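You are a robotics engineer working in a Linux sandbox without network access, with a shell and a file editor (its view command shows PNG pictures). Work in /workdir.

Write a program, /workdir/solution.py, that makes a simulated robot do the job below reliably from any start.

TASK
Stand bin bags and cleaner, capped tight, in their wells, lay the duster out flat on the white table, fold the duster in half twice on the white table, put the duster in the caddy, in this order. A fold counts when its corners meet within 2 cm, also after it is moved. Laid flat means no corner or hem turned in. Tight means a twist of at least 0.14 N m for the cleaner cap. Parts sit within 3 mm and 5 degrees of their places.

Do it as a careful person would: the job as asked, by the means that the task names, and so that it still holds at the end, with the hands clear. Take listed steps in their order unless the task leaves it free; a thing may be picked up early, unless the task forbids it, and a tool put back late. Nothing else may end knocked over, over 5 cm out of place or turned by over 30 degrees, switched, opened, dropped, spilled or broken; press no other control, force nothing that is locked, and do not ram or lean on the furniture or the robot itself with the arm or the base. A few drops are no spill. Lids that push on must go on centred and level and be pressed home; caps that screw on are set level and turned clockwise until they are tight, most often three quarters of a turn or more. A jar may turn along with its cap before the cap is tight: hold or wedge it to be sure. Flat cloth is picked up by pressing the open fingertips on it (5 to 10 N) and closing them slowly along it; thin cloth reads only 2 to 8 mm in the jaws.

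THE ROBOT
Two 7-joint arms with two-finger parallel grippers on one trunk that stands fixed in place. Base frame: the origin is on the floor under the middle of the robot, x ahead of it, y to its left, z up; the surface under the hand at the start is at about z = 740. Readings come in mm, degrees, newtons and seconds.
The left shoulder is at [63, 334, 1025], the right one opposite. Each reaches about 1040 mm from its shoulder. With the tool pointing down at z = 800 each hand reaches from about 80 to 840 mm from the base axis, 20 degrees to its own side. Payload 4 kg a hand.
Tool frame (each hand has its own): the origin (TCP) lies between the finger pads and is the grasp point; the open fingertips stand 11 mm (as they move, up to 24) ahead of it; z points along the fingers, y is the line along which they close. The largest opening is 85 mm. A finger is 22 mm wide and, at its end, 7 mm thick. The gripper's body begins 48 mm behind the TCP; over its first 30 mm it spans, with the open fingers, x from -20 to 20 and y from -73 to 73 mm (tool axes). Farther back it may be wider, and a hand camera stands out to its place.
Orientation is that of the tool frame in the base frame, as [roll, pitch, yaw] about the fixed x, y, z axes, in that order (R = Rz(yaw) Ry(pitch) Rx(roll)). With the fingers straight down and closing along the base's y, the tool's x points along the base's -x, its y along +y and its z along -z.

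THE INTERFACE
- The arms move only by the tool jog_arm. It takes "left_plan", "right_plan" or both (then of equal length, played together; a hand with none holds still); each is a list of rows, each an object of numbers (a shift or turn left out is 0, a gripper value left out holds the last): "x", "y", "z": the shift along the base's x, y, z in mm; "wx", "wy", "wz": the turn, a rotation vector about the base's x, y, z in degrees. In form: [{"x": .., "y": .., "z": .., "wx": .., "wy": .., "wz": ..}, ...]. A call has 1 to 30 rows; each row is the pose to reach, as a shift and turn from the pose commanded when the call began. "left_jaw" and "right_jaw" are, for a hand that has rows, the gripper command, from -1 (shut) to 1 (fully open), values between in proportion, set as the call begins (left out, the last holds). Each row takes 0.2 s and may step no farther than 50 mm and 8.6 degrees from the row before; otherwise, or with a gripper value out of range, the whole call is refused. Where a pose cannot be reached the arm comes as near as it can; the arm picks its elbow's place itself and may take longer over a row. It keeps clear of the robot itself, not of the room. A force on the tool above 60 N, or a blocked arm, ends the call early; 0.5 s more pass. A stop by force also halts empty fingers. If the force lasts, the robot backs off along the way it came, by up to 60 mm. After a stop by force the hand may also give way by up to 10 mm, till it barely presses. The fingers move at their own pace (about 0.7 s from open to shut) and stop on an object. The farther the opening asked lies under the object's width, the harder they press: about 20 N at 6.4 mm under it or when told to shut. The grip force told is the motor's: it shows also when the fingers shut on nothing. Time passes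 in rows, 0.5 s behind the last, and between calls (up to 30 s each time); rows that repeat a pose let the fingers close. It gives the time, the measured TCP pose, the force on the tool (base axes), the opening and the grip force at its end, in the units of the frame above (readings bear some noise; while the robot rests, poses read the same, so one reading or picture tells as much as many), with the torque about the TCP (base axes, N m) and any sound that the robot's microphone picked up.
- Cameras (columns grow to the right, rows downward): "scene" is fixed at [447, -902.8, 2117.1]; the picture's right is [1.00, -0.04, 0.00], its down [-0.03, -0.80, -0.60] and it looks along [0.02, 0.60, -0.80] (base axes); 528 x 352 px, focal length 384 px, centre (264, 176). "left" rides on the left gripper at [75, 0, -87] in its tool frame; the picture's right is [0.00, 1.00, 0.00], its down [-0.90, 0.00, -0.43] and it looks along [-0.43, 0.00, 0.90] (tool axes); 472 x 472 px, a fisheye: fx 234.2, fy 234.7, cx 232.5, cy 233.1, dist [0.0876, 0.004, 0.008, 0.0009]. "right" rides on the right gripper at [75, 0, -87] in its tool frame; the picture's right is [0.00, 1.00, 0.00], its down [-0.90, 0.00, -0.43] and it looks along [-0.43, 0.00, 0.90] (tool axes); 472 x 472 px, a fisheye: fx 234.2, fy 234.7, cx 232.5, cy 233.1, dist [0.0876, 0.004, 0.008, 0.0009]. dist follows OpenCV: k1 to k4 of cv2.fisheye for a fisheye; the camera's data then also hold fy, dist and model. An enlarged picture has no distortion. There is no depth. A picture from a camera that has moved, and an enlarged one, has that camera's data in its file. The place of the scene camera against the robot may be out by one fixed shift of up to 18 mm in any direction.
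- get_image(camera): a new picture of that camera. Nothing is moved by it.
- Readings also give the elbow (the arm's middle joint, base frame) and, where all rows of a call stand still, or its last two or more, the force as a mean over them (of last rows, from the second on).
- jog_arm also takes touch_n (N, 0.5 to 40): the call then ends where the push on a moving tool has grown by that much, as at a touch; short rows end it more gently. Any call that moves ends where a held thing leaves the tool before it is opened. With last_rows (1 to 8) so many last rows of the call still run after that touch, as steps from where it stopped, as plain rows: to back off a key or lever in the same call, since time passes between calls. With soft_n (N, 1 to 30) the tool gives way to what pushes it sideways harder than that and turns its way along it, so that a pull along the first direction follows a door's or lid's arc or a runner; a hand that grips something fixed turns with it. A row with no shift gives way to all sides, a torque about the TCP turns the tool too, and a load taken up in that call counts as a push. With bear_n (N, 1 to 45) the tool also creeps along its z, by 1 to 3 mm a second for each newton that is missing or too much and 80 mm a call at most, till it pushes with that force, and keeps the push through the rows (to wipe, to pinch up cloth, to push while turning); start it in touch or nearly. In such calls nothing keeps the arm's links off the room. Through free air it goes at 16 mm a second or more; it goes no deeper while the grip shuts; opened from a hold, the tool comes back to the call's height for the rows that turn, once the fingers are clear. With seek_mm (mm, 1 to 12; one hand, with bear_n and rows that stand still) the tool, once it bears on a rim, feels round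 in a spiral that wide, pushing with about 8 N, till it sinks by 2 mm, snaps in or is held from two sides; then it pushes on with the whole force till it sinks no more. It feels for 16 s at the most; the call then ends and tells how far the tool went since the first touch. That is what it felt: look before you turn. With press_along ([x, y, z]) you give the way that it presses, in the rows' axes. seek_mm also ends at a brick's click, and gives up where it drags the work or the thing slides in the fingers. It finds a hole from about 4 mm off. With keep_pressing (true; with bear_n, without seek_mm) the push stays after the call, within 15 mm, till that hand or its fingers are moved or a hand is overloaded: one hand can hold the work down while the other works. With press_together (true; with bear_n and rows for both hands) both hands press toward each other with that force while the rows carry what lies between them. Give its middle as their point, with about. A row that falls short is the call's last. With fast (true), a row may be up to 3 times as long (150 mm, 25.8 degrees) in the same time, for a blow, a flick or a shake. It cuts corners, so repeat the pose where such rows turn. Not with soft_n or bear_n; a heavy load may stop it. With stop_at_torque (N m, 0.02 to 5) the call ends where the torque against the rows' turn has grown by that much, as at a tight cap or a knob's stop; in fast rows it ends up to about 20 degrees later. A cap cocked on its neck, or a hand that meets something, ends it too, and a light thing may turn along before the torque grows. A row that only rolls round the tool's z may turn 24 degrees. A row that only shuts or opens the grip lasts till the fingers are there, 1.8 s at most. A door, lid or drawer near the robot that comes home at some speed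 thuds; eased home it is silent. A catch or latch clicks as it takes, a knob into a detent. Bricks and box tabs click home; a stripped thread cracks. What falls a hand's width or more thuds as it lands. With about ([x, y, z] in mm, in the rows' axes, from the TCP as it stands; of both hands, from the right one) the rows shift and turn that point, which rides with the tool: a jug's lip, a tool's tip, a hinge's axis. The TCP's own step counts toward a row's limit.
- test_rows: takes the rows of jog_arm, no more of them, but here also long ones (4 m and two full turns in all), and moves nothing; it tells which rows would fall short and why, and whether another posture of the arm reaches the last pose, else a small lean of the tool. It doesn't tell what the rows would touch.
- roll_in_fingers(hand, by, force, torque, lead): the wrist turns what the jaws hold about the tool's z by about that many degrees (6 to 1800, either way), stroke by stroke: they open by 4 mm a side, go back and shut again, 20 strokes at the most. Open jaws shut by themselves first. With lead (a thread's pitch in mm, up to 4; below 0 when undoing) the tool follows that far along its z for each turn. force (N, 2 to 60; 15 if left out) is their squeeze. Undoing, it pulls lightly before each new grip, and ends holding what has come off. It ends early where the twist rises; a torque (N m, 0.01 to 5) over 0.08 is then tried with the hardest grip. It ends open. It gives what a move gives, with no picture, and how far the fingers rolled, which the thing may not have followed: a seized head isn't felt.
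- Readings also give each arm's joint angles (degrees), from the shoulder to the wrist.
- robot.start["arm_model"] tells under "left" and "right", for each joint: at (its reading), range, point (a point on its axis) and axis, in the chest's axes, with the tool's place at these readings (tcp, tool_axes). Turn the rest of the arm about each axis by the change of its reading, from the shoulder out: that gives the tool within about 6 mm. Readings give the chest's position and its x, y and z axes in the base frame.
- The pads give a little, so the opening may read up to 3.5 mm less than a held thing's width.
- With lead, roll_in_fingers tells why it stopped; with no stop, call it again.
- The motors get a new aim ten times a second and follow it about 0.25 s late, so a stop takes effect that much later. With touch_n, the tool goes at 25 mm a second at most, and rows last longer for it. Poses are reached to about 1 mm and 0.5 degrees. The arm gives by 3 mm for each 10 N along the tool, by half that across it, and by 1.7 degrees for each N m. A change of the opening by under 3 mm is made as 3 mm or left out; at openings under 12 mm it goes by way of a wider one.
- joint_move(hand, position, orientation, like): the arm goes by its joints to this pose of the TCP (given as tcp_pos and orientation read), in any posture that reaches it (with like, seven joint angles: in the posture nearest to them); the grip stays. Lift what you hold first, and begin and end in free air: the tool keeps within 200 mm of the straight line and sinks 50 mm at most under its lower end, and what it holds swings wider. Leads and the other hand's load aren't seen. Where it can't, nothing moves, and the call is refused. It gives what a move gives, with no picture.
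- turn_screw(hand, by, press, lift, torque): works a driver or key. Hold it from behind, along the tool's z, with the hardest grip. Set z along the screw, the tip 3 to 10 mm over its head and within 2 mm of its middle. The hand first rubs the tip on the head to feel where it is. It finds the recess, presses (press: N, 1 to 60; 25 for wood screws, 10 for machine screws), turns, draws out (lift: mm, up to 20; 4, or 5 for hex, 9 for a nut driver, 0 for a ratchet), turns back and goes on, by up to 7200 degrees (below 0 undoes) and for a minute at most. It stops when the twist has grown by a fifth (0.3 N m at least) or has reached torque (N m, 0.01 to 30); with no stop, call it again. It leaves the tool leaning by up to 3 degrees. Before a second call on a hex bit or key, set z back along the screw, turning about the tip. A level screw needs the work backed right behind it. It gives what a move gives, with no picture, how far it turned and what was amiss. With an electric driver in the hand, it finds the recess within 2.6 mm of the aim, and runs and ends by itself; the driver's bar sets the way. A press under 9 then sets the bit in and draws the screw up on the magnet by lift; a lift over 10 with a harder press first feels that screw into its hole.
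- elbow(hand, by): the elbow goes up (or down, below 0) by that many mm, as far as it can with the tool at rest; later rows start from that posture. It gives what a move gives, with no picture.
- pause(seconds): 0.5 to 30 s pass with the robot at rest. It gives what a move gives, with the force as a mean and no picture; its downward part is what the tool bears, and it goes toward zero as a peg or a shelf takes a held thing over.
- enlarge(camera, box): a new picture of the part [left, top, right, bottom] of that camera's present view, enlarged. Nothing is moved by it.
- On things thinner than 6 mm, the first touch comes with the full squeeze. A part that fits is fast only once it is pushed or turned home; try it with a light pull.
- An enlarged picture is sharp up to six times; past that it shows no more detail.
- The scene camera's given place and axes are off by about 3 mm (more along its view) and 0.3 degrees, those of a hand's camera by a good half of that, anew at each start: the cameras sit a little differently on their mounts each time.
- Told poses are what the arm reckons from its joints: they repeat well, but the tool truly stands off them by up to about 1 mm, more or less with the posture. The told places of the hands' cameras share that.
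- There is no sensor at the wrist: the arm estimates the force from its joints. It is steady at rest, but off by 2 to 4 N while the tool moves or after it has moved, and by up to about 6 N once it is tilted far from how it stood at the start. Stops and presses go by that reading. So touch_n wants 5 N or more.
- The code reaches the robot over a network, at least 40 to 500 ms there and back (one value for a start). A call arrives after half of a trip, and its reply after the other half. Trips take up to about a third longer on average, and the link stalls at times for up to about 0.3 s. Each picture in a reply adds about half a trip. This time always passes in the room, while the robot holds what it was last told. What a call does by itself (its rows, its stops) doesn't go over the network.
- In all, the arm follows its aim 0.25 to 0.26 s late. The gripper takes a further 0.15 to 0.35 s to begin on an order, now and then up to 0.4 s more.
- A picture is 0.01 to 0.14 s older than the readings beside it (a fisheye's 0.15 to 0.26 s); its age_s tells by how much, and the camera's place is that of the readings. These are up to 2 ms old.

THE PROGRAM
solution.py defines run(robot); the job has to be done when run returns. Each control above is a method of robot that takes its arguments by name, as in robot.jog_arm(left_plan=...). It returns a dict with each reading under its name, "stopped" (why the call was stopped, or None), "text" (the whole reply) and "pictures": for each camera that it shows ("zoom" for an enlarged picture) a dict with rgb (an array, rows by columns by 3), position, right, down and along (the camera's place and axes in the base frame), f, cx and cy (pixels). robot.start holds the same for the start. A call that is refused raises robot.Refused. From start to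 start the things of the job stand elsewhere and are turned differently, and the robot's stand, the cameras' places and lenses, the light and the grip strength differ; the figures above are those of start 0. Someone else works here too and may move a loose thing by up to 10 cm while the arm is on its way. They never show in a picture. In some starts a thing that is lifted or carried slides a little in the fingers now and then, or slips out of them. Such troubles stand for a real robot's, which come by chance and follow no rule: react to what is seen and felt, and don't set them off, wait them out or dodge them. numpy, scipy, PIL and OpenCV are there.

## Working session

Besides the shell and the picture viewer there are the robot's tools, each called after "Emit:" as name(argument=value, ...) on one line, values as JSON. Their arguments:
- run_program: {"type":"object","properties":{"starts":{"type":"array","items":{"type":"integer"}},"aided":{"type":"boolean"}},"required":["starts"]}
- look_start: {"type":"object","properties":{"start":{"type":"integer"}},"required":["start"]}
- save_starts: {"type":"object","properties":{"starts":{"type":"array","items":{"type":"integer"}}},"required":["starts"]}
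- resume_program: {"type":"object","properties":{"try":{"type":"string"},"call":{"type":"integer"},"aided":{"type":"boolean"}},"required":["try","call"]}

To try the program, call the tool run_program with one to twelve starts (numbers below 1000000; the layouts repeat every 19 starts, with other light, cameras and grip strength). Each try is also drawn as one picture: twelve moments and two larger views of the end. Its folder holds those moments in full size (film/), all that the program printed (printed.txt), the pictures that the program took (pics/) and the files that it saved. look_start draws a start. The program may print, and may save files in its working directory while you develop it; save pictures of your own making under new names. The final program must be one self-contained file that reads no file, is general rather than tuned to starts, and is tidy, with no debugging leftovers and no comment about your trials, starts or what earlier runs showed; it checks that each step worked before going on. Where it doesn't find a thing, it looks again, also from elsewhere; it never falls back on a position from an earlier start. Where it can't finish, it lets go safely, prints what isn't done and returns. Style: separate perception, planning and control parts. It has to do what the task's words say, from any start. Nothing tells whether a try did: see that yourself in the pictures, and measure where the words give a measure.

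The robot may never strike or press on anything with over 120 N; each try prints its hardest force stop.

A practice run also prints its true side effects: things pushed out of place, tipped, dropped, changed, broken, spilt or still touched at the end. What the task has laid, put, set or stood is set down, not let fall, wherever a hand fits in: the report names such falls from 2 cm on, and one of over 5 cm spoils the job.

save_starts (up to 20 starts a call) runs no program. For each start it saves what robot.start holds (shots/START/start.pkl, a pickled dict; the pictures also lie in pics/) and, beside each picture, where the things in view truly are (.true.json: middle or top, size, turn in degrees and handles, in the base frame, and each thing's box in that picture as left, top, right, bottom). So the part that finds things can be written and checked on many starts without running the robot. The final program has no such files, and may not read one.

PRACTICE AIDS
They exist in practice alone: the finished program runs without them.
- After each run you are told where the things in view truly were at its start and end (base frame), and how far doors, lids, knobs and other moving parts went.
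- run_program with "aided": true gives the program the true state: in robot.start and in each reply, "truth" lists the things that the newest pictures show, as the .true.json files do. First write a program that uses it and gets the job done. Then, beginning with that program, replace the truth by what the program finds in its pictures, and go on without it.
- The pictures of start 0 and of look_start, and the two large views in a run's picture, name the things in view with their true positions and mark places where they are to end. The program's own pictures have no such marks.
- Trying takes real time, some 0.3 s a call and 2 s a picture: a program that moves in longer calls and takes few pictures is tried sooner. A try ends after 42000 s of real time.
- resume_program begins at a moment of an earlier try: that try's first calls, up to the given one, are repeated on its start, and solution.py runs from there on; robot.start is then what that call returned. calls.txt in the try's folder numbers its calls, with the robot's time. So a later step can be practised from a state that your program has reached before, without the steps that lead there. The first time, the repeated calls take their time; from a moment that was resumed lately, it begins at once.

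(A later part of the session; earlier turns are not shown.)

View /workdir/tmp/packs1.png

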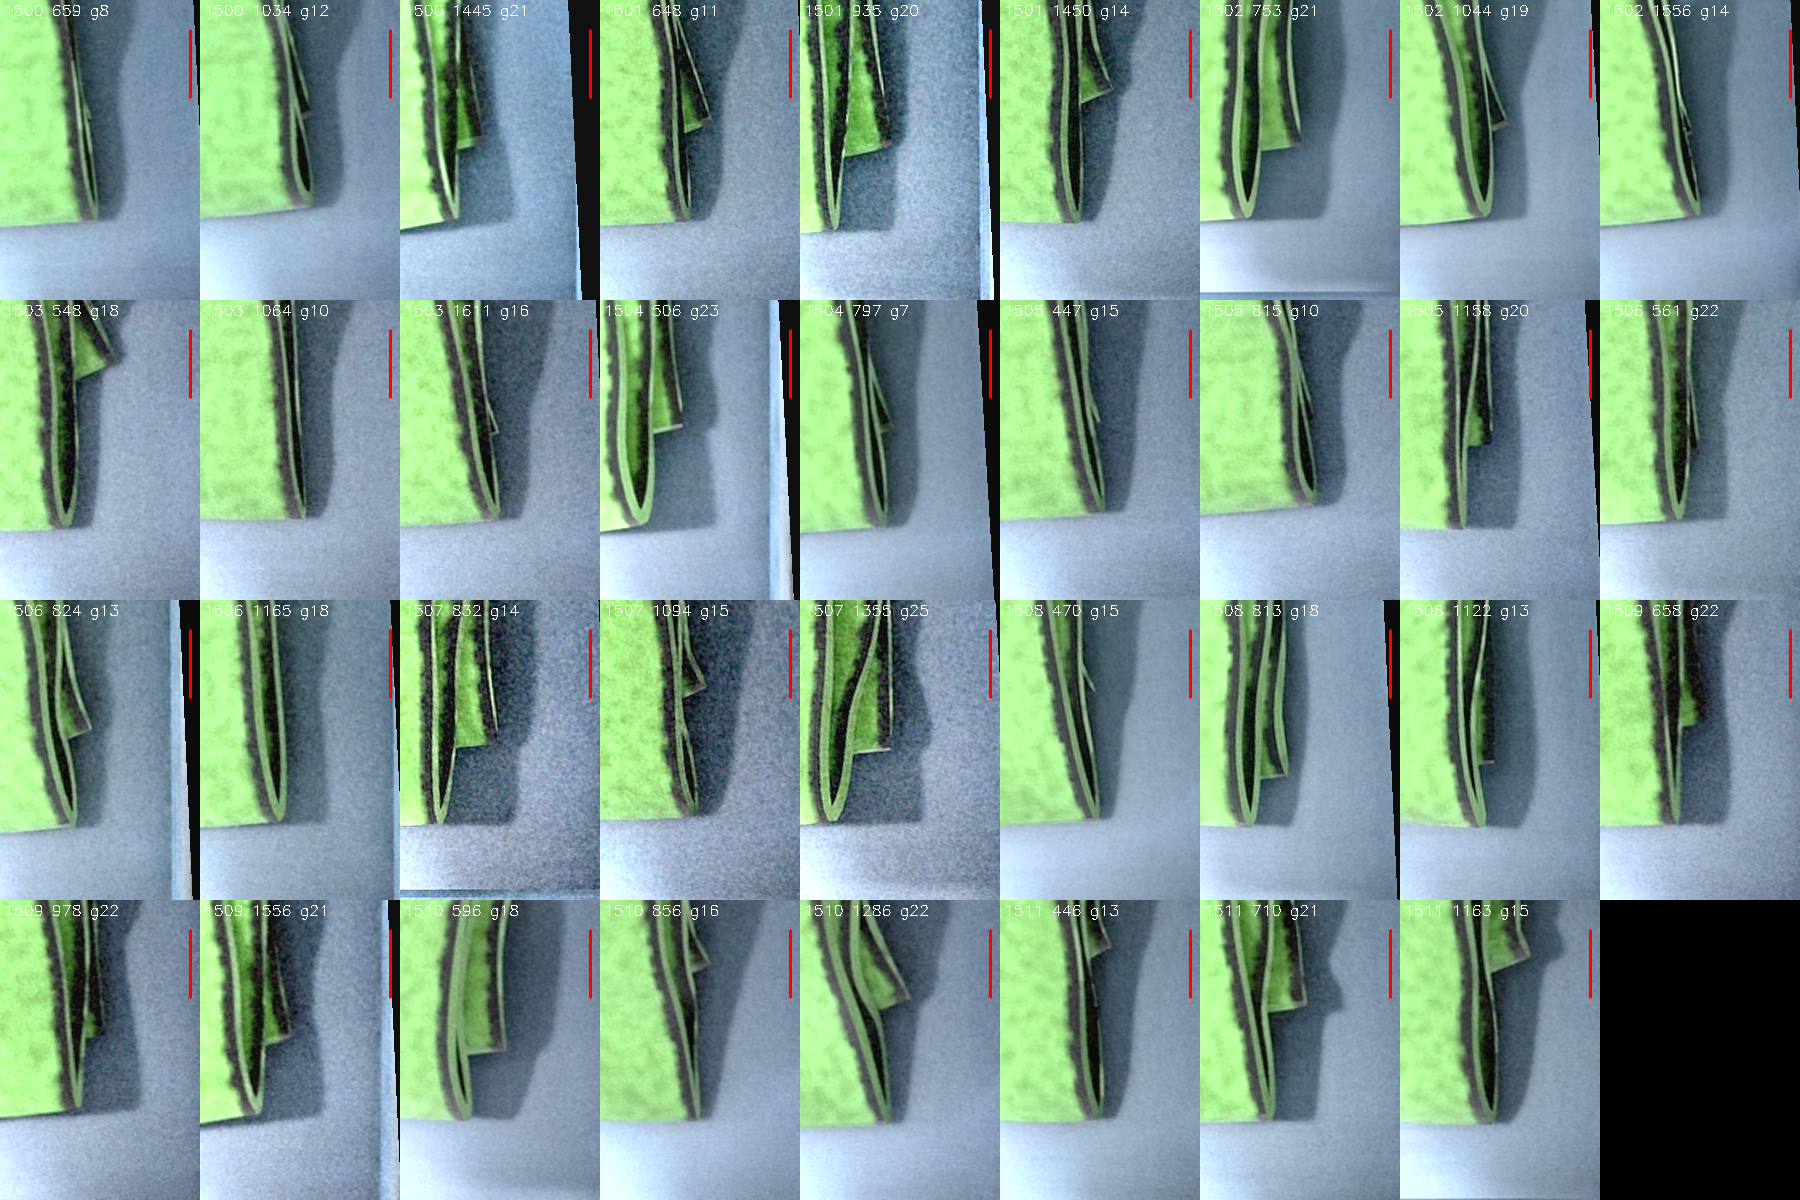

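View /workdir/tmp/packs0.png

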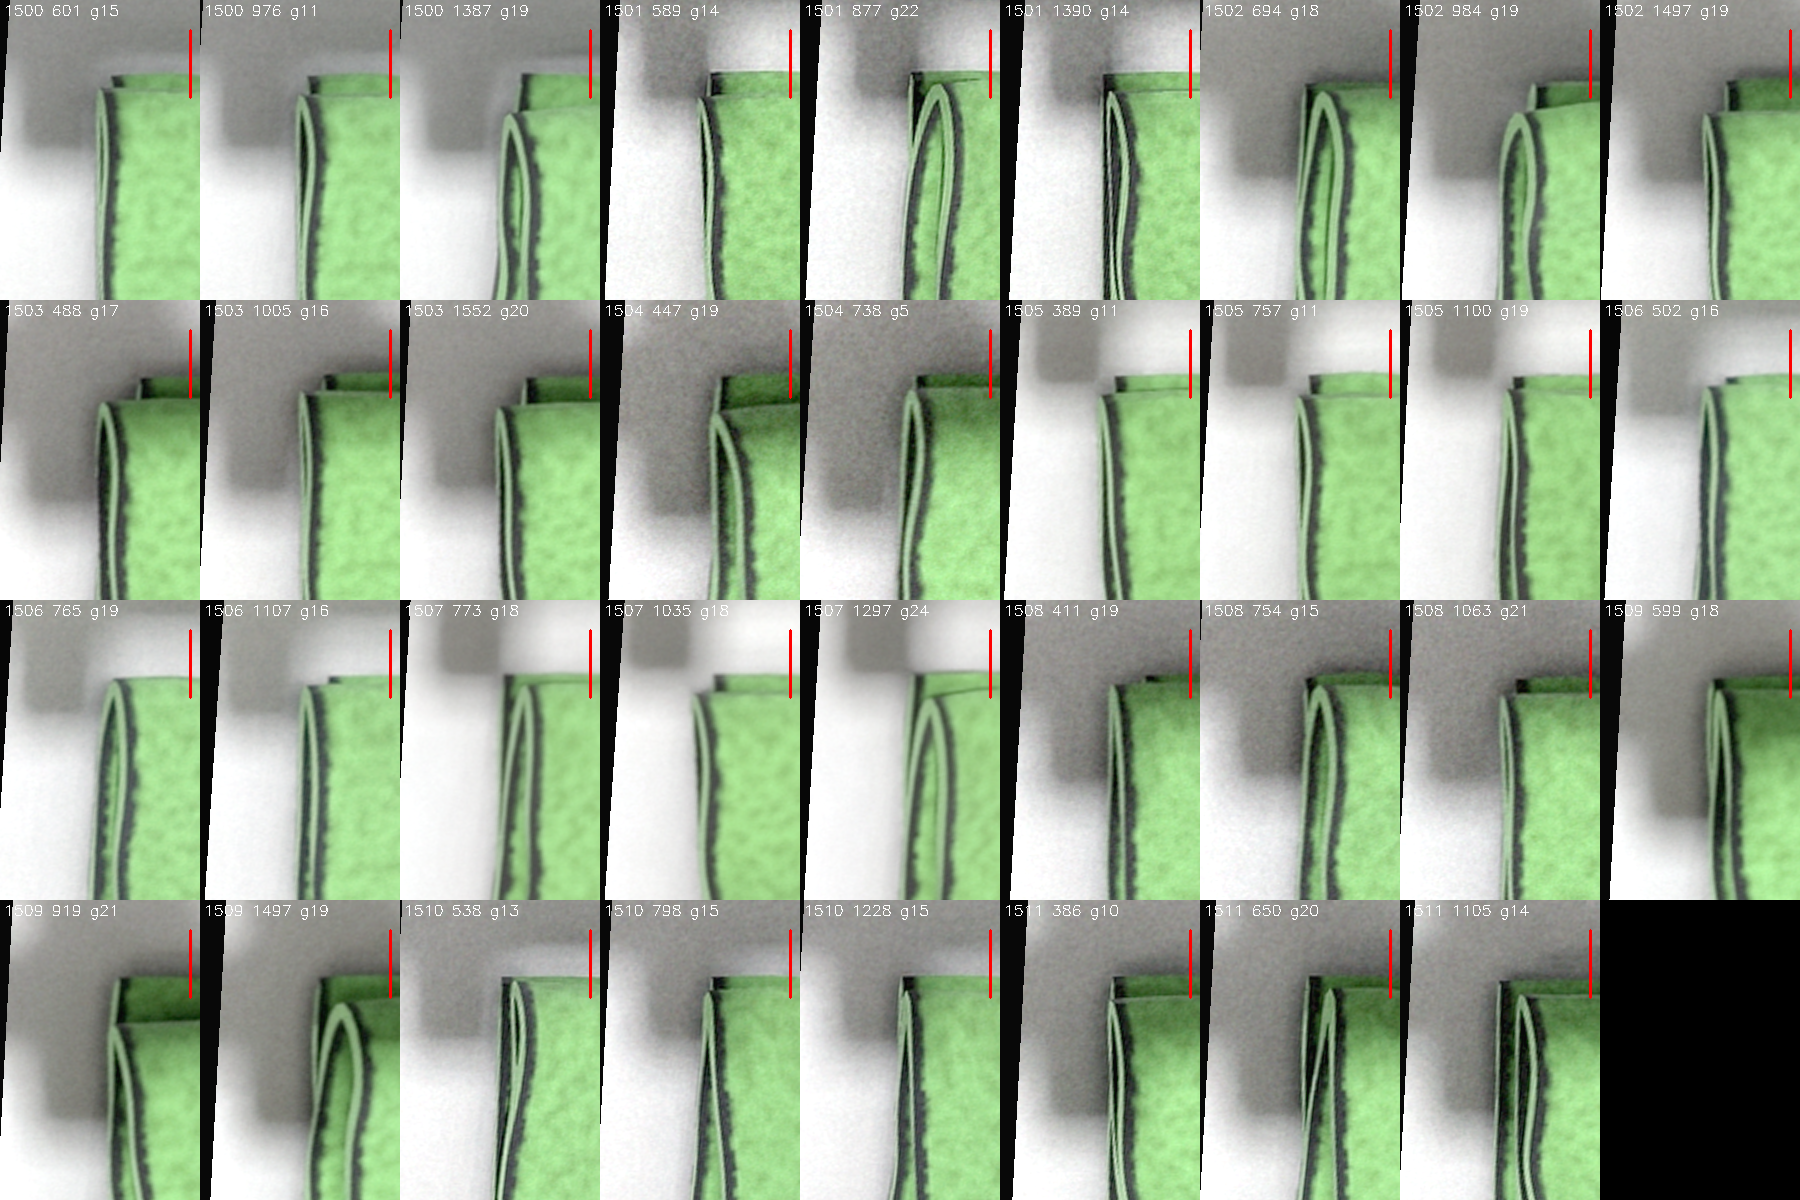

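```bash
cd /workdir; cat solution.py; cat dev/stub.sh; ls dev; cat tmp/trials.py; cat dev/spy.py 2>/dev/null | head -120
```

```text
import sys; sys.path.insert(0,'/workdir/dev')
from exp6 import run
cd /workdir; printf "import sys; sys.path.insert(0,'/workdir/dev')\nfrom exp6 import run\n" > solution.py
__pycache__
batch.sh
batch2.py
build.sh
calib.py
common.py
devrig.py
dropsum.sh
ed.py
evo.py
exp1.py
exp2.py
exp3.py
exp4.py
exp5.py
exp6.py
flips.py
flips2.py
gates.py
head.py
heights.py
job.py
last.sh
lastn.sh
lib.py
looks.py
mont.py
packs.py
par.py
pinches.py
policy.py
stereo.py
stub.sh
trays.py
viz.py
exec(open('/workdir/dev/job.py').read())
stereo(3)
```

```bash
cd /workdir; cat src/a_geometry.py; sed -n 1,110p src/e_planning.py; grep -n "CADDY\|^class\|^def " src/b_vision.py
```

```text
"""Pack the cleaning caddy: bin bags, capped cleaner, and the duster laid out and folded twice.

Parts: geometry, perception (pictures to places), planning (places to poses),
control (poses to robot calls) and the job itself.  Lengths are mm, angles degrees.
"""
import math
from dataclasses import dataclass, field, replace
from functools import cached_property
from itertools import product

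import cv2
import numpy as np
from scipy import ndimage, optimize, signal
from scipy.spatial.transform import Rotation

# ======================================================================
# Geometry
# ======================================================================

HANDS = ("left", "right")
TABLE_Z = 740.0
TABLE_SIZE = np.array([580.0, 1200.0])
FINGERS_DOWN = np.diag([-1.0, 1.0, -1.0])
PIXEL_SHIFT = -0.5


def vec(*values):
    return np.array(values, float)


def at_height(point, z):
    return vec(point[0], point[1], z)


def norm(v):
    return float(np.linalg.norm(v))


def unit(v):
    return np.asarray(v, float) / max(norm(v), 1e-9)


def heading(v):
    return math.degrees(math.atan2(v[1], v[0]))


def direction(angle):
    return vec(math.cos(math.radians(angle)), math.sin(math.radians(angle)))


def wrap(angle, period=360.0):
    return (angle + period / 2) % period - period / 2


def cross2(a, b):
    return a[0] * b[1] - a[1] * b[0]


def left_of(v):
    return vec(-v[1], v[0])


def turn_matrix(rotvec):
    return Rotation.from_rotvec(rotvec, degrees=True).as_matrix()


def turn_between(start, end):
    return Rotation.from_matrix(end @ start.T).as_rotvec(degrees=True)


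@dataclass
class Pose:
    """A tool pose: fingers down, turned by `yaw`, their tips then swung out by `lean` (x, y)."""
    point: np.ndarray
    yaw: float
    lean: np.ndarray = field(default_factory=lambda: np.zeros(2))

    @property
    def axes(self):
        swing = turn_matrix([self.lean[1], -self.lean[0], 0.0])
        return swing @ turn_matrix([0.0, 0.0, self.yaw]) @ FINGERS_DOWN

    def shifted(self, x=0.0, y=0.0, z=0.0):
        return replace(self, point=self.point + vec(x, y, z))

    def at(self, z):
        return replace(self, point=at_height(self.point, z))

    def backed(self, distance):
        return replace(self, point=self.point - self.axes[:, 2] * distance)

    def toward(self, other, share):
        return Pose(self.point + (other.point - self.point) * share,
                    self.yaw + (other.yaw - self.yaw) * share,
                    self.lean + (other.lean - self.lean) * share)

    @staticmethod
    def from_axes(point, axes, yaw_near):
        along = axes[:, 2]
        lean = unit(along[:2]) * math.degrees(math.acos(np.clip(-along[2], -1, 1)))
        level = turn_matrix([-lean[1], lean[0], 0.0]) @ axes
        return Pose(point, yaw_near + wrap(heading(level[:, 1]) - 90 - yaw_near), lean)


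class Camera:
    """Projection of one picture, pinhole or fisheye."""

    def __init__(self, data):
        self.rgb = data.get("rgb")
        self.position = np.asarray(data["position"], float)
        self.axes = np.array([data["right"], data["down"], data["along"]], float)
        self.focal = vec(data["f"], data.get("fy", data["f"]))
        self.centre = vec(data["cx"], data["cy"])
        self.dist = np.asarray(data["dist"], float) if data.get("model") == "fisheye" else None

    def _fisheye_radius(self, angle):
        return angle * (1 + sum(k * angle ** (2 * i + 2) for i, k in enumerate(self.dist)))

    def project(self, points):
        local = (np.asarray(points, float) - self.position) @ self.axes.T
        if self.dist is None:
            scale = 1 / np.maximum(local[..., 2], 1e-6)
        else:
            radius = np.hypot(local[..., 0], local[..., 1]) + 1e-9
            scale = self._fisheye_radius(np.arctan2(radius, local[..., 2])) / radius
        return self.centre + self.focal * local[..., :2] * scale[..., None] + PIXEL_SHIFT

    def slide(self, point, z):
        """The place at height z that lies on the same line of sight as `point`."""
        ray = np.asarray(point, float) - self.position
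        return self.position + ray * ((z - self.position[2]) / ray[..., 2:3])


# ======================================================================
# Planning
# ======================================================================

SHOULDERS = {"left": vec(60, 330, 1025), "right": vec(60, -330, 1025)}
UPPER_ARM, FOREARM, WRIST_TO_TCP = 421.0, 314.0, 310.0
CAMERA_ON_TOOL = vec(75, 0, -87)


def other(hand):
    return HANDS[hand == "left"]


def outward(hand, point):
    return unit(np.asarray(point)[:2] - SHOULDERS[hand][:2])


def easy_yaw(hand, point):
    """The yaw at which the last wrist joint is in the middle of its range."""
    return 180 + heading(outward(hand, point))


def yaw_closing_along(hand, point, line, then_turn=0.0):
    """The yaw that shuts the fingers along `line` and leaves the wrist room for a later turn."""
    middle = easy_yaw(hand, point) - then_turn / 2
    return middle + wrap(heading(line) - 90 - middle, 180)


def comfortable(hand, pose):
    """Whether the arm, elbow up, reaches the pose with its elbow and wrist clear of their ends."""
    along = pose.axes[:, 2]
    reach = pose.point - WRIST_TO_TCP * along - SHOULDERS[hand]
    span = norm(reach)
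    if not 278 < span < 724:
        return False
    pitch = (math.atan2(reach[2], norm(reach[:2]))
             - math.acos((FOREARM ** 2 + span ** 2 - UPPER_ARM ** 2) / (2 * FOREARM * span)))
    forearm = np.append(unit(reach[:2]) * math.cos(pitch), math.sin(pitch))
    return forearm @ along > math.cos(math.radians(108))


def within_reach(hand, pose):
    """The pose, leaning as little as it must for the arm to reach it."""
    out = outward(hand, pose.point)
    near = norm(pose.point[:2] - SHOULDERS[hand][:2]) < 300 and pose.point[2] < 900
    for extra in range(80):
        leaning = replace(pose, lean=pose.lean + out * (-extra if near else extra))
        if comfortable(hand, leaning):
            return leaning
    return pose


def strain(hand, pose):
    """How much more than the pose asks the hand has to lean to get there."""
    reached = within_reach(hand, pose)
    return norm(reached.lean - pose.lean) if comfortable(hand, reached) else 90.0


def tips_ahead(opening):
    return float(np.interp(opening, (20, 32, 45, 60, 70, 85), (24, 23.3, 22, 19, 16.5, 11)))


def tips_pose(hand, tips, yaw, lean=(0, 0), opening=0.0):
    """The pose that has the middle of the fingertips at `tips`."""
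    pose = Pose(tips, yaw, vec(*lean))
    lean = within_reach(hand, pose.backed(tips_ahead(opening))).lean
    return replace(pose, lean=lean).backed(tips_ahead(opening))


def viewing_pose(hand, target, distance, yaw=180.0):
    """A pose whose camera sees `target` from `distance` above, well clear of the fingers."""
    pose = Pose(np.asarray(target, float), yaw)
    for _ in range(4):
        point = target - pose.axes @ (CAMERA_ON_TOOL + vec(0, 0, distance))
        pose = within_reach(hand, Pose(point, yaw, pose.lean * 0.5))
    return pose


def overhead_pose(hand, target, distance):
    """A viewing pose with the camera turned to the robot's side of the hand if the target is near the shoulder."""
    near = norm(target[:2] - SHOULDERS[hand][:2]) < 330
    return viewing_pose(hand, target, distance, easy_yaw(hand, target) + 140 if near else 180.0)


def rows_needed(start, end, step):
    return math.ceil(max(norm(end.point - start.point) / step, norm(turn_between(start.axes, end.axes)) / 8,
                         abs(end.yaw - start.yaw) / 8, 0.1) - 1e-6)


def plan_rows(starts, goals, steps):
    """Poses, one list a hand and all equally long, that run through the goals in even steps."""
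    rows = {hand: [pose] for hand, pose in starts.items()}

    def parts(ends, step):
        begins = {hand: rows[hand][-1] for hand in ends}
        count = max(rows_needed(begins[hand], end, step) for hand, end in ends.items())
        return [{hand: begins[hand].toward(end, (i + 1) / count) for hand, end in ends.items()} for i in range(count)]

    def reachable(poses):
        return {hand: within_reach(hand, pose) for hand, pose in poses.items()}

    for index, step in enumerate(steps):
        for part in parts(reachable({hand: way[min(index, len(way) - 1)] for hand, way in goals.items()}), step):
            for row in parts(reachable(part), 49):
                for hand, pose in row.items():
                    rows[hand].append(pose)
    return rows

7:class TopView:
59:def largest_patch(mask):
66:def colour_gains(rgb):
74:def ramp(values, low, high):
78:def colour_shares(rgb):
93:class Table:
108:def find_table(camera):
138:def find_left_edge(camera, near):
145:CADDY_SIZE = vec(220, 300)
147:CADDY_RIM_Z = TABLE_Z + 30
149:CADDY_FLOOR_Z = TABLE_Z + 4
153:class Caddy:
168:        return np.linalg.norm(np.maximum(self._offsets(places, self.middle) - CADDY_SIZE / 2, 0), axis=-1)
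179:def blue_patch(cameras, table):
181:    view = TopView(cameras, (table.low + table.high) / 2, TABLE_SIZE / 2, CADDY_RIM_Z, 1.5)
187:def fit_caddy(outline):
191:    scale = size.sum() / CADDY_SIZE.sum()
192:    if abs(scale - 1) > 0.055 or np.abs(size / scale - CADDY_SIZE).max() > 4:
203:class Round:
228:class SideView:
273:def level_axes(angles):
277:def likely_places(views, thing, low, high, axes=((0, 0, 1),), step=3.0):
293:def circles(middle, radii):
297:def find_rims(camera, thing, near, reach):
324:def shows_hollow(camera, top):
```

```bash
cd /workdir; cat dev/exp6.py dev/devrig.py; sed -n 143,178p src/b_vision.py; grep -n "" runs/100_start1511/log.txt | sed -n 335,425p | cut -c1-250
```

```text
from devrig import *
S=load_src(); globals().update({k:v for k,v in S.__dict__.items() if not k.startswith('__')})
TRIALS=open('/workdir/tmp/trials.py').read()
def camd(c):
    return dict(rgb=np.clip(c.rgb,0,255).astype(np.uint8),position=c.position,right=c.axes[0],down=c.axes[1],along=c.axes[2],f=c.focal[0],fy=c.focal[1],cx=c.centre[0],cy=c.centre[1],dist=c.dist,model='fisheye' if c.dist is not None else 'pin')
def order(C):
    m=C[:,:2].mean(0); a=[wrap(heading(c[:2]-m)) for c in C]
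    return [int(np.argmin([abs(wrap(x-t)) for x in a])) for t in (135,-135,-45,45)]  # near-left, near-right, far-right, far-left
def run(robot):
    spy=Spy(robot); S.print=spy.say
    def truth():
        d=spy.thing('duster'); return np.array(d['own_corners']) if d else np.zeros((4,3))
    def spread(C): return round(max(norm(a[:2]-b[:2]) for a in C for b in C))
    init=S.ClothView.__init__
    def spied(self,cameras,centre,half,z,step):
        init(self,cameras,centre,half,z,step); self.args=(cameras,centre,half,z,step)
    S.ClothView.__init__=spied
    def save(name,v,corners=True):
        c,*r=v.args; spy.keep(name,([camd(x) for x in c],*r))
        im=draw(v,v.corners if corners else (),truth() if spy.thing('duster') else (),gain=1.2); cv2.putText(im,f'{spy.no} c{spy.n} {name}',(4,14),0,0.5,(0,255,255),1); spy.show(name,im)
    def trace(cls,name,show=None):
        f=getattr(cls,name)
        def g(self,*a,**k):
            try: r=f(self,*a,**k)
            except S.Trouble as e:
                spy.say(name,'RAISED',e); raise
            spy.say(name,show(a,r) if show else spy.duster()); return r
        setattr(cls,name,g)
    try:
        exec(TRIALS,{**globals(),**locals()})
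    except Exception: spy.say(traceback.format_exc())
"""development only: logging wrapper"""
import os,re,time,pickle,sys,traceback,json
sys.path.insert(0,'/workdir/dev')
from viz import *
class Spy:
    def __init__(s,robot):
        s._r=robot; s.start=robot.start; s.Refused=robot.Refused; s.n=0; s.t0=time.time(); s.truth=robot.start.get('truth',[]); s.f=open('log.txt','w'); s.t=robot.start.get('t',0)
        s.no=int(re.search(r'start(\d+)',os.getcwd()).group(1)); s.pics=[]
    def say(s,*a):
        print(f'[{s.n} t={s.t:.0f} r={time.time()-s.t0:.0f}]',*a,file=s.f,flush=True)
    def thing(s,name,key=None):
        L=[t for t in s.truth if t['name']==name and (key is None or key in t)]; return L[-1] if L else None
    def duster(s):
        d=s.thing('duster'); return (str([[int(a) for a in c] for c in d['own_corners']]).replace(' ','')+f" open={d['lies_open']} top={d['top_z']:.0f}") if d else ''
    def __getattr__(s,name):
        def call(**k):
            s.n+=1
            try: r=getattr(s._r,name)(**k)
            except s.Refused as e:
                s.say('REFUSED',name,e); raise
            if r.get('truth'):
                new=r['truth']; names={t['name'] for t in new}; s.truth=[t for t in s.truth if t['name'] not in names]+new
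            if 't' in r:
                s.t=r['t']; hs=[h for h in ('left','right') if h+'_plan' in k or k.get('hand')==h] or ['left','right']
                o=f"{name} "+' '.join(f'{a}={round(v,2) if isinstance(v,float) else v}' for a,v in k.items() if not a.endswith('_plan') and a not in('position','orientation','like'))
                for h in hs: o+=f" |{h[0]} n={len(k.get(h+'_plan',[]))} p={r[h+'_tcp_pos']} f={r[h+'_wrist_force']} tz={r[h+'_ft_torque'][2]} o={r[h+'_opening']} g={r[h+'_grip_force']} j={[round(a) for a in r[h+'_joint angles']]}".replace(', ',',')
                extra=[l for l in r['text'].split('\n') if not l.startswith(('left_','right_','t:','chest','left joints','right joints'))]
                if extra: o+=' !! '+' | '.join(extra)
                print(f'    c{s.n} t={s.t:.1f}',o,'#',s.duster(),file=s.f,flush=True)
            for c,p in r.get('pictures',{}).items():
                s.pics.append((s.n,k.get('camera'),[float(a) for a in p['position']],float(p['f']),float(p['cx']),s.truth))
            return r
        return call
    def keep(s,name,obj):
        pickle.dump(dict(obj=obj,truth=s.truth,call=s.n),open(f'k{s.n:03d}_{name}.pkl','wb'))
    def show(s,name,im): cv2.imwrite(f'v{s.n:03d}_{name}.png',im)


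CADDY_SIZE = vec(220, 300)
TRAY_SIDE = 214.0
CADDY_RIM_Z = TABLE_Z + 30
WELL_RIM_Z = TABLE_Z + 45
CADDY_FLOOR_Z = TABLE_Z + 4


@dataclass
class Caddy:
    """The caddy's middle, the way from its wells to its tray, and how large it showed against its true size."""
    middle: np.ndarray
    to_tray: np.ndarray
    scale: float

    def place(self, across, along):
        return self.middle + vec(self.to_tray[1], -self.to_tray[0]) * across + self.to_tray * along

    def _offsets(self, places, origin):
        offset = np.asarray(places)[..., :2] - origin
        return np.abs(np.stack([offset @ left_of(self.to_tray), offset @ self.to_tray], -1))

    def gap(self, places):
        """How far the places lie outside the caddy's walls."""
        return np.linalg.norm(np.maximum(self._offsets(places, self.middle) - CADDY_SIZE / 2, 0), axis=-1)

    def room(self, places):
        """How far the places lie from the walls, outside the caddy or in its tray."""
        return np.maximum(self.gap(places), TRAY_SIDE / 2 - self._offsets(places, self.tray).max(-1))

    @property
    def tray(self):
        return self.place(0, 40)


335:[373 t=790 r=1180] look area 0.53 runs [312, 148, 142] corners 5
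336:[373 t=790 r=1180] inspect FL [564. 566.] FR [571. 263.] skew 1.1 size [158. 306.] area 0.532 || left (3,-9,z8) right (3,-9,z10) c4 [562. 570.] c1 [569. 272.]
337:    c374 t=796.0 jog_arm left_jaw=0.65 |l n=13 p=[476.1,603.6,750.3] f=[3.7,2.9,2.7] tz=-0.38 o=70.5 g=0.1 j=[-69,73,-13,75,-41,75,71] # [[562,570,739],[569,272,743],[572,263,750],[565,561,748]] open=0.53 top=770
338:    c375 t=799.6 jog_arm touch_n=10 |l n=7 p=[508.6,552.3,749.7] f=[1.9,5.6,2.4] tz=-0.28 o=70.5 g=0.1 j=[-66,71,-16,82,-44,66,72] # [[562,570,739],[569,272,743],[572,263,750],[565,561,748]] open=0.53 top=770
339:    c376 t=801.1 jog_arm left_jaw=-0.09 |l n=3 p=[503.2,561.9,755.2] f=[2.3,4.3,3.4] tz=-0.33 o=38.4 g=0.1 j=[-66,70,-15,82,-44,68,72] # [[561,569,740],[569,272,743],[572,263,750],[565,560,749]] open=0.53 top=770
340:    c377 t=802.9 jog_arm left_jaw=-1.0 |l n=4 p=[500.2,564.8,758.5] f=[3.2,3.5,5.2] tz=-0.43 o=5.1 g=31.6 j=[-67,71,-15,81,-44,69,72] # [[559,572,747],[570,275,743],[573,266,750],[564,563,750]] open=0.52 top=770
341:[377 t=803 r=1191] clamp (5.1, 'left (5,-9,z10) right (3,-9,z10) c4 [559. 572.] c1 [570. 275.]')
342:    c378 t=809.4 jog_arm  |l n=25 p=[507.6,262.3,777.3] f=[1.8,-0.1,3.9] tz=0.4 o=4.8 g=31.7 j=[90,100,82,108,-46,44,8] # [[565,269,787],[569,274,743],[572,264,748],[569,266,759]] open=0.26 top=787
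343:[378 t=809 r=1218] carry [[565,269,787],[569,274,743],[572,264,748],[569,266,759]] open=0.26 top=787
344:    c379 t=810.9 jog_arm left_jaw=-0.39 |l n=3 p=[507.6,262.5,784.2] f=[1.0,0.2,1.3] tz=0.33 o=26.1 g=0.0 j=[90,99,82,108,-46,44,8] # [[569,266,763],[569,274,743],[572,264,747],[569,265,756]] open=0.26 top=776
345:    c380 t=813.0 jog_arm  |l n=6 p=[483.8,222.0,791.9] f=[1.8,2.1,1.9] tz=0.27 o=26.1 g=0.1 j=[95,99,84,106,-42,51,4] # [[569,266,762],[569,274,743],[572,264,748],[570,265,755]] open=0.26 top=776
346:    c381 t=814.5 jog_arm  |l n=3 p=[474.0,206.1,881.5] f=[0.7,0.2,1.8] tz=0.17 o=26.1 g=0.0 j=[96,91,93,107,-35,56,9] # [[569,266,762],[569,274,743],[572,264,748],[570,265,755]] open=0.26 top=776
347:    c382 t=816.3 jog_arm left_jaw=1.0 |l n=2 p=[474.3,206.4,960.2] f=[0.4,-0.1,0.6] tz=0.21 o=85.2 g=0.1 j=[96,84,100,105,-28,59,13] # [[569,266,762],[569,274,743],[572,264,748],[570,265,755]] open=0.26 top=776
348:    c383 t=822.4 joint_move hand=left |l n=0 p=[474.6,269.1,968.8] f=[0.7,0.9,0.1] tz=0.05 o=85.2 g=0.0 j=[5,19,-5,98,2,63,-10] # [[569,266,762],[569,274,743],[572,264,748],[570,265,755]] open=0.26 top=776
349:    c384 t=823.5 jog_arm  |l n=1 p=[474.6,269.1,968.7] f=[0.5,0.6,0.3] tz=0.01 o=85.2 g=0.1 j=[5,19,-5,98,2,63,-10] # [[569,266,762],[569,274,743],[572,264,748],[570,265,755]] open=0.26 top=776
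350:[386 t=824 r=1234] look area 0.26 runs [152, 144] corners 3
351:[386 t=824 r=1234] inspect FL [570. 417.] FR [569. 267.] skew 1.2 size [157. 152.] area 0.260 || (0,0,z3) (3,-10,z8) (1,-9,z15) (0,-8,z22) spread 10 top 36 c1 [569. 274.]
352:    c387 t=826.0 jog_arm left_jaw=1.0 |l n=1 p=[474.6,269.1,968.8] f=[0.4,0.6,0.3] tz=0.02 o=85.2 g=0.0 j=[5,19,-5,98,2,63,-10] # [[569,266,762],[569,274,743],[572,264,748],[570,265,755]] open=0.26 top=776
353:    c388 t=829.0 joint_move hand=left |l n=0 p=[362.9,413.7,968.6] f=[1.4,0.3,0.8] tz=-0.03 o=85.2 g=0.0 j=[-37,8,-24,115,4,58,11] # [[569,266,762],[569,274,743],[572,264,748],[570,265,755]] open=0.26 top=776
354:    c389 t=830.1 jog_arm  |l n=1 p=[363.2,413.6,968.6] f=[1.6,0.1,0.8] tz=-0.04 o=85.2 g=0.1 j=[-37,8,-24,115,4,58,11] # [[569,266,762],[569,274,743],[572,264,748],[570,265,755]] open=0.26 top=776
355:[391 t=830 r=1239] look area 0.28 runs [302, 140] corners 5
356:    c392 t=832.7 jog_arm left_jaw=1.0 |l n=1 p=[363.2,413.6,968.6] f=[1.5,0.2,0.9] tz=-0.05 o=85.2 g=0.1 j=[-37,8,-24,115,4,58,11] # [[569,266,762],[569,274,743],[572,264,748],[570,265,755]] open=0.26 top=776
357:    c393 t=835.8 joint_move hand=left |l n=0 p=[359.1,199.5,968.5] f=[0.9,1.4,1.0] tz=0.05 o=85.2 g=0.1 j=[3,9,-24,113,4,59,-29] # [[569,266,762],[569,274,743],[572,264,748],[570,265,755]] open=0.26 top=776
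358:    c394 t=836.9 jog_arm  |l n=1 p=[359.0,199.5,968.5] f=[1.0,1.3,0.9] tz=0.06 o=85.2 g=0.1 j=[3,9,-24,113,4,59,-29] # [[569,266,762],[569,274,743],[572,264,748],[570,265,755]] open=0.26 top=776
359:[396 t=837 r=1244] look area 0.27 runs [154, 150, 46] corners 6
360:    c397 t=839.5 jog_arm left_jaw=1.0 |l n=1 p=[359.1,199.5,968.5] f=[0.9,1.4,0.9] tz=0.05 o=85.2 g=0.1 j=[3,9,-24,113,4,59,-29] # [[569,266,762],[569,274,743],[572,264,748],[570,265,755]] open=0.26 top=776
361:    c398 t=842.6 joint_move hand=left |l n=0 p=[548.2,401.5,968.7] f=[0.7,0.4,0.6] tz=-0.02 o=85.2 g=0.0 j=[-6,29,4,83,-2,68,10] # [[569,266,762],[569,274,743],[572,264,748],[570,265,755]] open=0.26 top=776
362:    c399 t=843.7 jog_arm  |l n=1 p=[548.1,401.2,968.9] f=[0.8,0.4,0.7] tz=-0.02 o=85.2 g=0.1 j=[-6,28,4,83,-2,68,10] # [[569,266,762],[569,274,743],[572,264,748],[570,265,755]] open=0.26 top=776
363:[401 t=844 r=1250] look area 0.27 runs [142, 142, 138] corners 9
364:[401 t=844 r=1250] STEREO {"calls": [386, 391, 396, 401], "corner": [1, -1], "ids": [1, 2, 3, 0], "floor": 740.0}
365:[401 t=844 r=1250] The duster's corners meet within about 10 mm after the second fold.
366:    c402 t=849.5 jog_arm left_jaw=0.65 |l n=17 p=[496.0,340.0,811.1] f=[0.1,1.4,0.7] tz=0.0 o=70.5 g=0.0 j=[11,36,19,107,-17,40,-72] # [[569,266,762],[569,274,743],[572,264,748],[570,265,755]] open=0.26 top=776
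367:    c403 t=851.2 jog_arm  |l n=4 p=[496.0,339.9,776.0] f=[0.6,0.3,1.6] tz=-0.01 o=70.5 g=0.3 j=[10,40,17,108,-19,34,-71] # [[569,266,763],[569,273,743],[572,264,749],[570,265,756]] open=0.26 top=772
368:    c404 t=853.0 jog_arm bear_n=5.5 press_along=[0, 0, -1] |l n=4 p=[496.3,339.5,772.8] f=[1.3,1.4,2.5] tz=0.08 o=70.5 g=0.6 j=[10,40,17,109,-20,34,-71] # [[569,267,764],[569,273,743],[572,264,749],[570,265,756]] open=0.26 top=772
369:    c405 t=854.7 jog_arm bear_n=5.5 press_along=[0, 0, -1] |l n=4 p=[496.3,339.8,771.0] f=[0.7,0.1,4.6] tz=0.18 o=70.8 g=0.7 j=[10,40,17,109,-20,34,-71] # [[569,267,764],[569,273,743],[572,264,749],[570,266,757]] open=0.26 top=772
370:    c406 t=856.4 jog_arm bear_n=5.5 press_along=[0, 0, -1] |l n=4 p=[496.3,339.8,770.7] f=[0.4,0.0,5.4] tz=0.18 o=70.8 g=1.0 j=[10,41,17,109,-20,34,-71] # [[569,267,765],[569,273,743],[572,264,750],[570,266,757]] open=0.26 top=772
371:    c407 t=862.2 jog_arm bear_n=5.5 press_along=[0, 0, -1] |l n=24 p=[400.4,441.6,769.6] f=[1.8,-1.4,6.1] tz=-0.01 o=70.8 g=1.4 j=[-41,40,-31,122,42,29,69] # [[322,505,767],[319,497,743],[317,507,751],[319,507,759]] open=0.25 top=773
372:    c408 t=864.2 jog_arm  |l n=5 p=[399.5,441.6,867.6] f=[0.7,1.2,0.2] tz=-0.03 o=70.5 g=0.0 j=[-51,29,-45,117,28,45,81] # [[321,507,764],[319,498,743],[316,508,750],[318,508,758]] open=0.26 top=771
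373:    c409 t=865.7 jog_arm left_jaw=1.0 |l n=3 p=[399.5,441.9,959.9] f=[0.5,-1.1,0.0] tz=0.09 o=85.2 g=0.0 j=[-58,20,-52,108,18,60,91] # [[321,507,764],[319,498,743],[316,508,750],[318,508,758]] open=0.26 top=771
374:    c410 t=870.3 joint_move hand=left |l n=0 p=[324.9,442.1,968.9] f=[0.8,0.8,0.6] tz=0.03 o=85.2 g=0.0 j=[-46,4,-23,118,2,58,22] # [[321,507,764],[319,498,743],[316,508,750],[318,508,758]] open=0.26 top=771
375:    c411 t=871.4 jog_arm  |l n=1 p=[325.0,442.0,968.8] f=[0.9,0.8,0.7] tz=0.03 o=85.2 g=0.0 j=[-46,4,-23,118,2,58,22] # [[321,507,764],[319,498,743],[316,508,750],[318,508,758]] open=0.26 top=771
376:[413 t=871 r=1315] look area 0.25 runs [154, 144] corners 3
377:[413 t=871 r=1315] inspect FL [458. 525.] FR [478. 379.] skew 7.7 size [150. 152.] area 0.254 || (0,0,z3) (-3,10,z10) (-1,10,z18) (2,9,z24) spread 10 top 31 c1 [319. 498.]
378:    c414 t=874.7 jog_arm right_jaw=1.0 |r n=5 p=[395.6,-369.0,987.5] f=[1.8,-2.5,-1.3] tz=0.2 o=84.9 g=0.1 j=[-13,8,-8,109,1,62,5] # [[321,507,764],[319,498,743],[316,508,750],[318,508,758]] open=0.26 top=771
379:    c417 t=877.1 jog_arm right_jaw=1.0 |r n=1 p=[395.6,-369.0,987.5] f=[1.9,-2.8,-1.5] tz=0.18 o=84.9 g=0.1 j=[-13,8,-8,109,1,63,5] # [[321,507,764],[319,498,743],[316,508,750],[318,508,758]] open=0.26 top=771
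380:    c418 t=878.9 joint_move hand=right |r n=0 p=[430.6,-400.1,1050.1] f=[0.4,-2.3,0.0] tz=0.04 o=84.9 g=0.0 j=[-16,10,-6,94,1,75,10] # [[321,507,764],[319,498,743],[316,508,750],[318,508,758]] open=0.26 top=771
381:    c419 t=881.2 jog_arm left_jaw=0.41 |l n=7 p=[396.3,443.8,813.7] f=[0.2,0.5,1.8] tz=0.04 o=60.3 g=0.0 j=[-31,30,-17,121,17,31,2] # [[321,507,764],[319,498,743],[316,508,750],[318,508,758]] open=0.26 top=771
382:    c420 t=882.9 jog_arm  |l n=4 p=[394.6,443.8,778.5] f=[0.1,1.3,2.7] tz=0.07 o=60.3 g=0.0 j=[-29,34,-14,124,19,24,0] # [[320,506,765],[319,498,743],[316,508,750],[318,508,758]] open=0.26 top=770
383:    c421 t=884.6 jog_arm bear_n=5.5 press_along=[0, 0, -1] |l n=4 p=[394.8,443.6,776.5] f=[0.3,1.3,3.7] tz=0.0 o=60.3 g=0.9 j=[-29,34,-14,124,19,24,0] # [[321,506,766],[319,498,743],[316,508,750],[318,508,758]] open=0.26 top=770
384:    c422 t=886.3 jog_arm bear_n=5.5 press_along=[0, 0, -1] |l n=4 p=[394.5,443.7,775.1] f=[0.5,1.1,4.4] tz=0.13 o=60.3 g=1.0 j=[-29,35,-13,124,19,24,0] # [[321,506,766],[319,498,743],[316,508,750],[318,508,758]] open=0.26 top=770
385:    c423 t=890.0 jog_arm bear_n=5.5 press_along=[0, 0, -1] |l n=14 p=[247.1,442.0,773.4] f=[3.7,2.3,7.1] tz=-0.04 o=61.2 g=1.9 j=[-44,33,-18,137,22,24,15] # [[180,510,766],[179,502,733],[176,513,747],[177,513,756]] open=0.26 top=769
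386:    c424 t=892.0 jog_arm  |l n=5 p=[246.1,440.5,870.8] f=[-0.6,1.1,-0.7] tz=-0.02 o=60.3 g=0.0 j=[-55,16,-29,131,9,47,27] # [[175,509,761],[178,501,730],[173,512,745],[173,512,753]] open=0.26 top=769
387:    c425 t=893.8 jog_arm left_jaw=1.0 |l n=2 p=[246.4,441.1,960.5] f=[1.2,0.7,-1.3] tz=-0.01 o=85.2 g=0.0 j=[-59,4,-29,121,2,66,36] # [[175,509,761],[178,501,730],[173,512,745],[173,512,753]] open=0.26 top=769
388:    c426 t=904.2 joint_move hand=left |l n=0 p=[316.9,426.8,968.7] f=[0.9,1.6,1.4] tz=-0.08 o=85.2 g=0.0 j=[-40,2,-20,120,1,58,-150] # [[175,509,761],[178,501,730],[173,512,745],[173,512,753]] open=0.26 top=769
389:    c427 t=905.4 jog_arm  |l n=1 p=[316.8,426.9,968.8] f=[0.9,1.7,1.2] tz=-0.09 o=85.2 g=0.1 j=[-40,2,-20,120,1,58,-150] # [[175,509,761],[178,501,730],[173,512,745],[173,512,753]] open=0.26 top=769
390:[429 t=905 r=1368] look area 0.26 runs [148, 144] corners 3
391:[429 t=905 r=1368] inspect FL [319. 508.] FR [320. 360.] skew 0.5 size [154. 153.] area 0.261 || (0,0,z-10) (-5,11,z5) (-5,11,z13) (-3,8,z21) spread 12 top 29 c1 [178. 501.]
392:    c430 t=913.7 jog_arm left_jaw=0.79 |l n=30 p=[198.5,523.9,903.5] f=[1.9,1.2,2.1] tz=-0.01 o=76.5 g=0.1 j=[-83,23,-11,118,-13,66,26] # [[175,509,761],[178,501,730],[173,512,745],[173,512,753]] open=0.26 top=769
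393:    c431 t=918.0 jog_arm left_jaw=0.79 |l n=17 p=[159.2,555.6,751.9] f=[2.1,3.9,3.0] tz=-0.11 o=76.5 g=0.0 j=[-97,72,-16,89,-6,84,72] # [[175,509,761],[178,501,730],[173,512,745],[173,512,753]] open=0.26 top=769
394:    c432 t=921.6 jog_arm touch_n=10 |l n=7 p=[175.0,496.4,752.2] f=[1.9,4.6,2.6] tz=-0.2 o=76.5 g=0.1 j=[-96,71,-16,101,-7,74,72] # [[175,509,761],[178,501,730],[173,512,745],[173,512,753]] open=0.26 top=769
395:    c433 t=923.2 jog_arm left_jaw=-0.02 |l n=3 p=[175.2,496.2,756.9] f=[3.2,4.3,1.0] tz=-0.21 o=42.3 g=0.0 j=[-96,70,-17,101,-7,74,72] # [[175,509,762],[179,496,737],[172,512,746],[173,511,754]] open=0.26 top=769
396:    c434 t=924.9 jog_arm left_jaw=-1.0 |l n=4 p=[175.6,495.9,758.5] f=[2.4,3.1,4.0] tz=-0.08 o=9.3 g=32.1 j=[-96,70,-17,102,-8,74,72] # [[175,507,766],[179,491,753],[174,509,761],[174,508,764]] open=0.26 top=769
397:[434 t=925 r=1387] clamp (9.3, '(0,0,z13) (-5,18,z21) (-5,17,z24) (-4,16,z26) spread 19 top 29 c1 [179. 491.]')
398:    c435 t=932.0 jog_arm  |l n=30 p=[420.6,-49.9,980.3] f=[1.1,2.9,0.8] tz=0.1 o=8.7 g=31.7 j=[-4,25,-38,116,-63,24,-36] # [[423,-40,988],[419,-54,974],[416,-40,989],[420,-39,988]] open=0.12 top=989
399:    c436 t=938.6 jog_arm  |l n=28 p=[413.8,-278.1,791.4] f=[2.9,3.3,2.1] tz=-0.01 o=8.7 g=31.8 j=[16,73,-54,97,-12,-14,-14] # [[415,-270,801],[416,-282,785],[414,-265,798],[417,-268,799]] open=0.25 top=801
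400:[436 t=939 r=1468] carry [[415,-270,801],[416,-282,785],[414,-265,798],[417,-268,799]] open=0.25 top=801
401:    c437 t=940.1 jog_arm left_jaw=-0.15 |l n=3 p=[413.8,-278.2,798.4] f=[1.9,3.2,1.0] tz=-0.06 o=35.7 g=0.0 j=[16,72,-53,97,-13,-14,-14] # [[417,-271,809],[414,-276,786],[413,-263,798],[417,-268,803]] open=0.25 top=809
402:    c438 t=942.2 jog_arm  |l n=6 p=[409.7,-226.4,805.3] f=[3.0,2.5,2.7] tz=-0.19 o=35.7 g=0.1 j=[9,71,-56,105,-10,-16,-13] # [[411,-264,775],[420,-268,747],[416,-255,754],[413,-260,767]] open=0.25 top=786
403:    c439 t=943.9 jog_arm  |l n=3 p=[407.3,-205.8,895.3] f=[2.1,4.5,1.3] tz=-0.2 o=35.7 g=0.1 j=[6,58,-57,108,-16,-8,-17] # [[411,-264,775],[420,-268,747],[416,-255,754],[413,-260,767]] open=0.25 top=786
404:    c440 t=945.7 jog_arm left_jaw=1.0 |l n=2 p=[407.5,-205.6,960.0] f=[2.7,2.4,1.7] tz=-0.03 o=85.2 g=0.2 j=[6,48,-57,106,-20,0,-20] # [[411,-264,775],[420,-268,747],[416,-255,754],[413,-260,767]] open=0.25 top=786
405:    c441 t=950.6 joint_move hand=left |l n=0 p=[399.9,540.4,1049.7] f=[1.2,0.1,0.1] tz=-0.03 o=85.2 g=0.2 j=[-38,13,-7,91,2,76,10] # [[411,-264,775],[420,-268,747],[416,-255,754],[413,-260,767]] open=0.25 top=786
406:    c442 t=951.7 jog_arm right_jaw=1.0 |r n=1 p=[430.4,-400.0,1049.9] f=[0.3,-1.9,-0.7] tz=0.04 o=84.9 g=0.1 j=[-16,10,-6,95,1,75,10] # [[411,-264,775],[420,-268,747],[416,-255,754],[413,-260,767]] open=0.25 top=786
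407:    c443 t=954.2 joint_move hand=right |r n=0 p=[341.1,-257.6,973.1] f=[1.3,-4.4,0.1] tz=0.17 o=84.9 g=0.1 j=[-14,4,-29,118,2,59,-17] # [[411,-264,775],[420,-268,747],[416,-255,754],[413,-260,767]] open=0.25 top=786
408:    c444 t=955.3 jog_arm  |r n=1 p=[341.1,-257.7,973.1] f=[1.6,-4.5,0.1] tz=0.16 o=84.9 g=0.0 j=[-14,4,-29,118,2,59,-16] # [[411,-264,775],[420,-268,747],[416,-255,754],[413,-260,767]] open=0.25 top=786
409:[446 t=955 r=1492] look area 0.24 runs [158, 130] corners 5
410:[446 t=955 r=1492] inspect FL [ 544. -267.] FR [ 553. -408.] skew -0.0 size [155. 155.] area 0.244 || (0,0,z7) (-4,13,z14) (-7,8,z27) (-9,4,z35) spread 14 top 46 c1 [ 420. -268.]
411:    c447 t=957.8 jog_arm right_jaw=1.0 |r n=1 p=[341.1,-257.7,973.1] f=[1.4,-4.2,-0.2] tz=0.17 o=84.9 g=0.1 j=[-14,4,-29,118,2,59,-16] # [[411,-264,775],[420,-268,747],[416,-255,754],[413,-260,767]] open=0.25 top=786
412:    c448 t=960.1 joint_move hand=right |r n=0 p=[461.1,-404.7,972.9] f=[0.4,-2.1,-0.9] tz=0.08 o=84.9 g=0.1 j=[-22,19,-14,99,5,63,6] # [[411,-264,775],[420,-268,747],[416,-255,754],[413,-260,767]] open=0.25 top=786
413:    c449 t=961.2 jog_arm  |r n=1 p=[461.2,-404.0,972.9] f=[0.7,-2.5,-1.2] tz=0.1 o=84.9 g=0.1 j=[-21,19,-14,99,5,63,6] # [[411,-264,775],[420,-268,747],[416,-255,754],[413,-260,767]] open=0.25 top=786
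414:[451 t=961 r=1497] look area 0.26 runs [154, 146, 66, 62] corners 1
415:    c452 t=963.8 jog_arm right_jaw=1.0 |r n=1 p=[461.2,-404.0,972.9] f=[0.5,-2.1,-1.1] tz=0.1 o=84.9 g=0.0 j=[-21,19,-14,99,5,63,6] # [[411,-264,775],[420,-268,747],[416,-255,754],[413,-260,767]] open=0.25 top=786
416:    c453 t=966.5 joint_move hand=right |r n=0 p=[465.6,-188.0,973.2] f=[2.6,-2.0,-0.2] tz=0.02 o=84.9 g=0.0 j=[15,21,-6,95,2,64,-21] # [[411,-264,775],[420,-268,747],[416,-255,754],[413,-260,767]] open=0.25 top=786
417:    c454 t=967.6 jog_arm  |r n=1 p=[465.8,-188.5,973.3] f=[2.6,-2.2,-0.1] tz=0.03 o=84.9 g=0.0 j=[15,21,-6,95,2,64,-21] # [[411,-264,775],[420,-268,747],[416,-255,754],[413,-260,767]] open=0.25 top=786
418:[456 t=968 r=1501] look area 0.26 runs [164, 130, 36] corners 7
419:    c457 t=970.1 jog_arm right_jaw=1.0 |r n=1 p=[465.7,-188.5,973.2] f=[2.6,-2.1,-0.3] tz=0.02 o=84.9 g=0.0 j=[15,21,-6,95,2,64,-21] # [[411,-264,775],[420,-268,747],[416,-255,754],[413,-260,767]] open=0.25 top=786
420:    c458 t=979.4 joint_move hand=right |r n=0 p=[396.1,-452.0,972.8] f=[1.5,-2.1,-1.1] tz=0.12 o=84.9 g=0.0 j=[-38,13,-22,107,5,61,142] # [[411,-264,775],[420,-268,747],[416,-255,754],[413,-260,767]] open=0.25 top=786
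421:    c459 t=980.5 jog_arm  |r n=1 p=[396.1,-452.0,972.8] f=[1.5,-2.2,-1.2] tz=0.1 o=84.9 g=0.0 j=[-38,13,-22,107,5,61,142] # [[411,-264,775],[420,-268,747],[416,-255,754],[413,-260,767]] open=0.25 top=786
422:[461 t=980 r=1509] look area 0.25 runs [158, 130, 106] corners 10
423:[461 t=980 r=1509] STEREO {"calls": [446, 451, 456, 461], "corner": [-1, 1], "ids": [1, 2, 3, 0], "floor": 744.0}
424:[461 t=980 r=1509] Trouble: the duster's corners lie about 13 mm apart in the caddy.
425:    c462 t=983.0 jog_arm right_jaw=1.0 |r n=1 p=[396.1,-452.0,972.8] f=[1.6,-2.3,-1.0] tz=0.11 o=84.9 g=0.1 j=[-38,13,-22,107,5,61,142] # [[411,-264,775],[420,-268,747],[416,-255,754],[413,-260,767]] open=0.25 top=786
```

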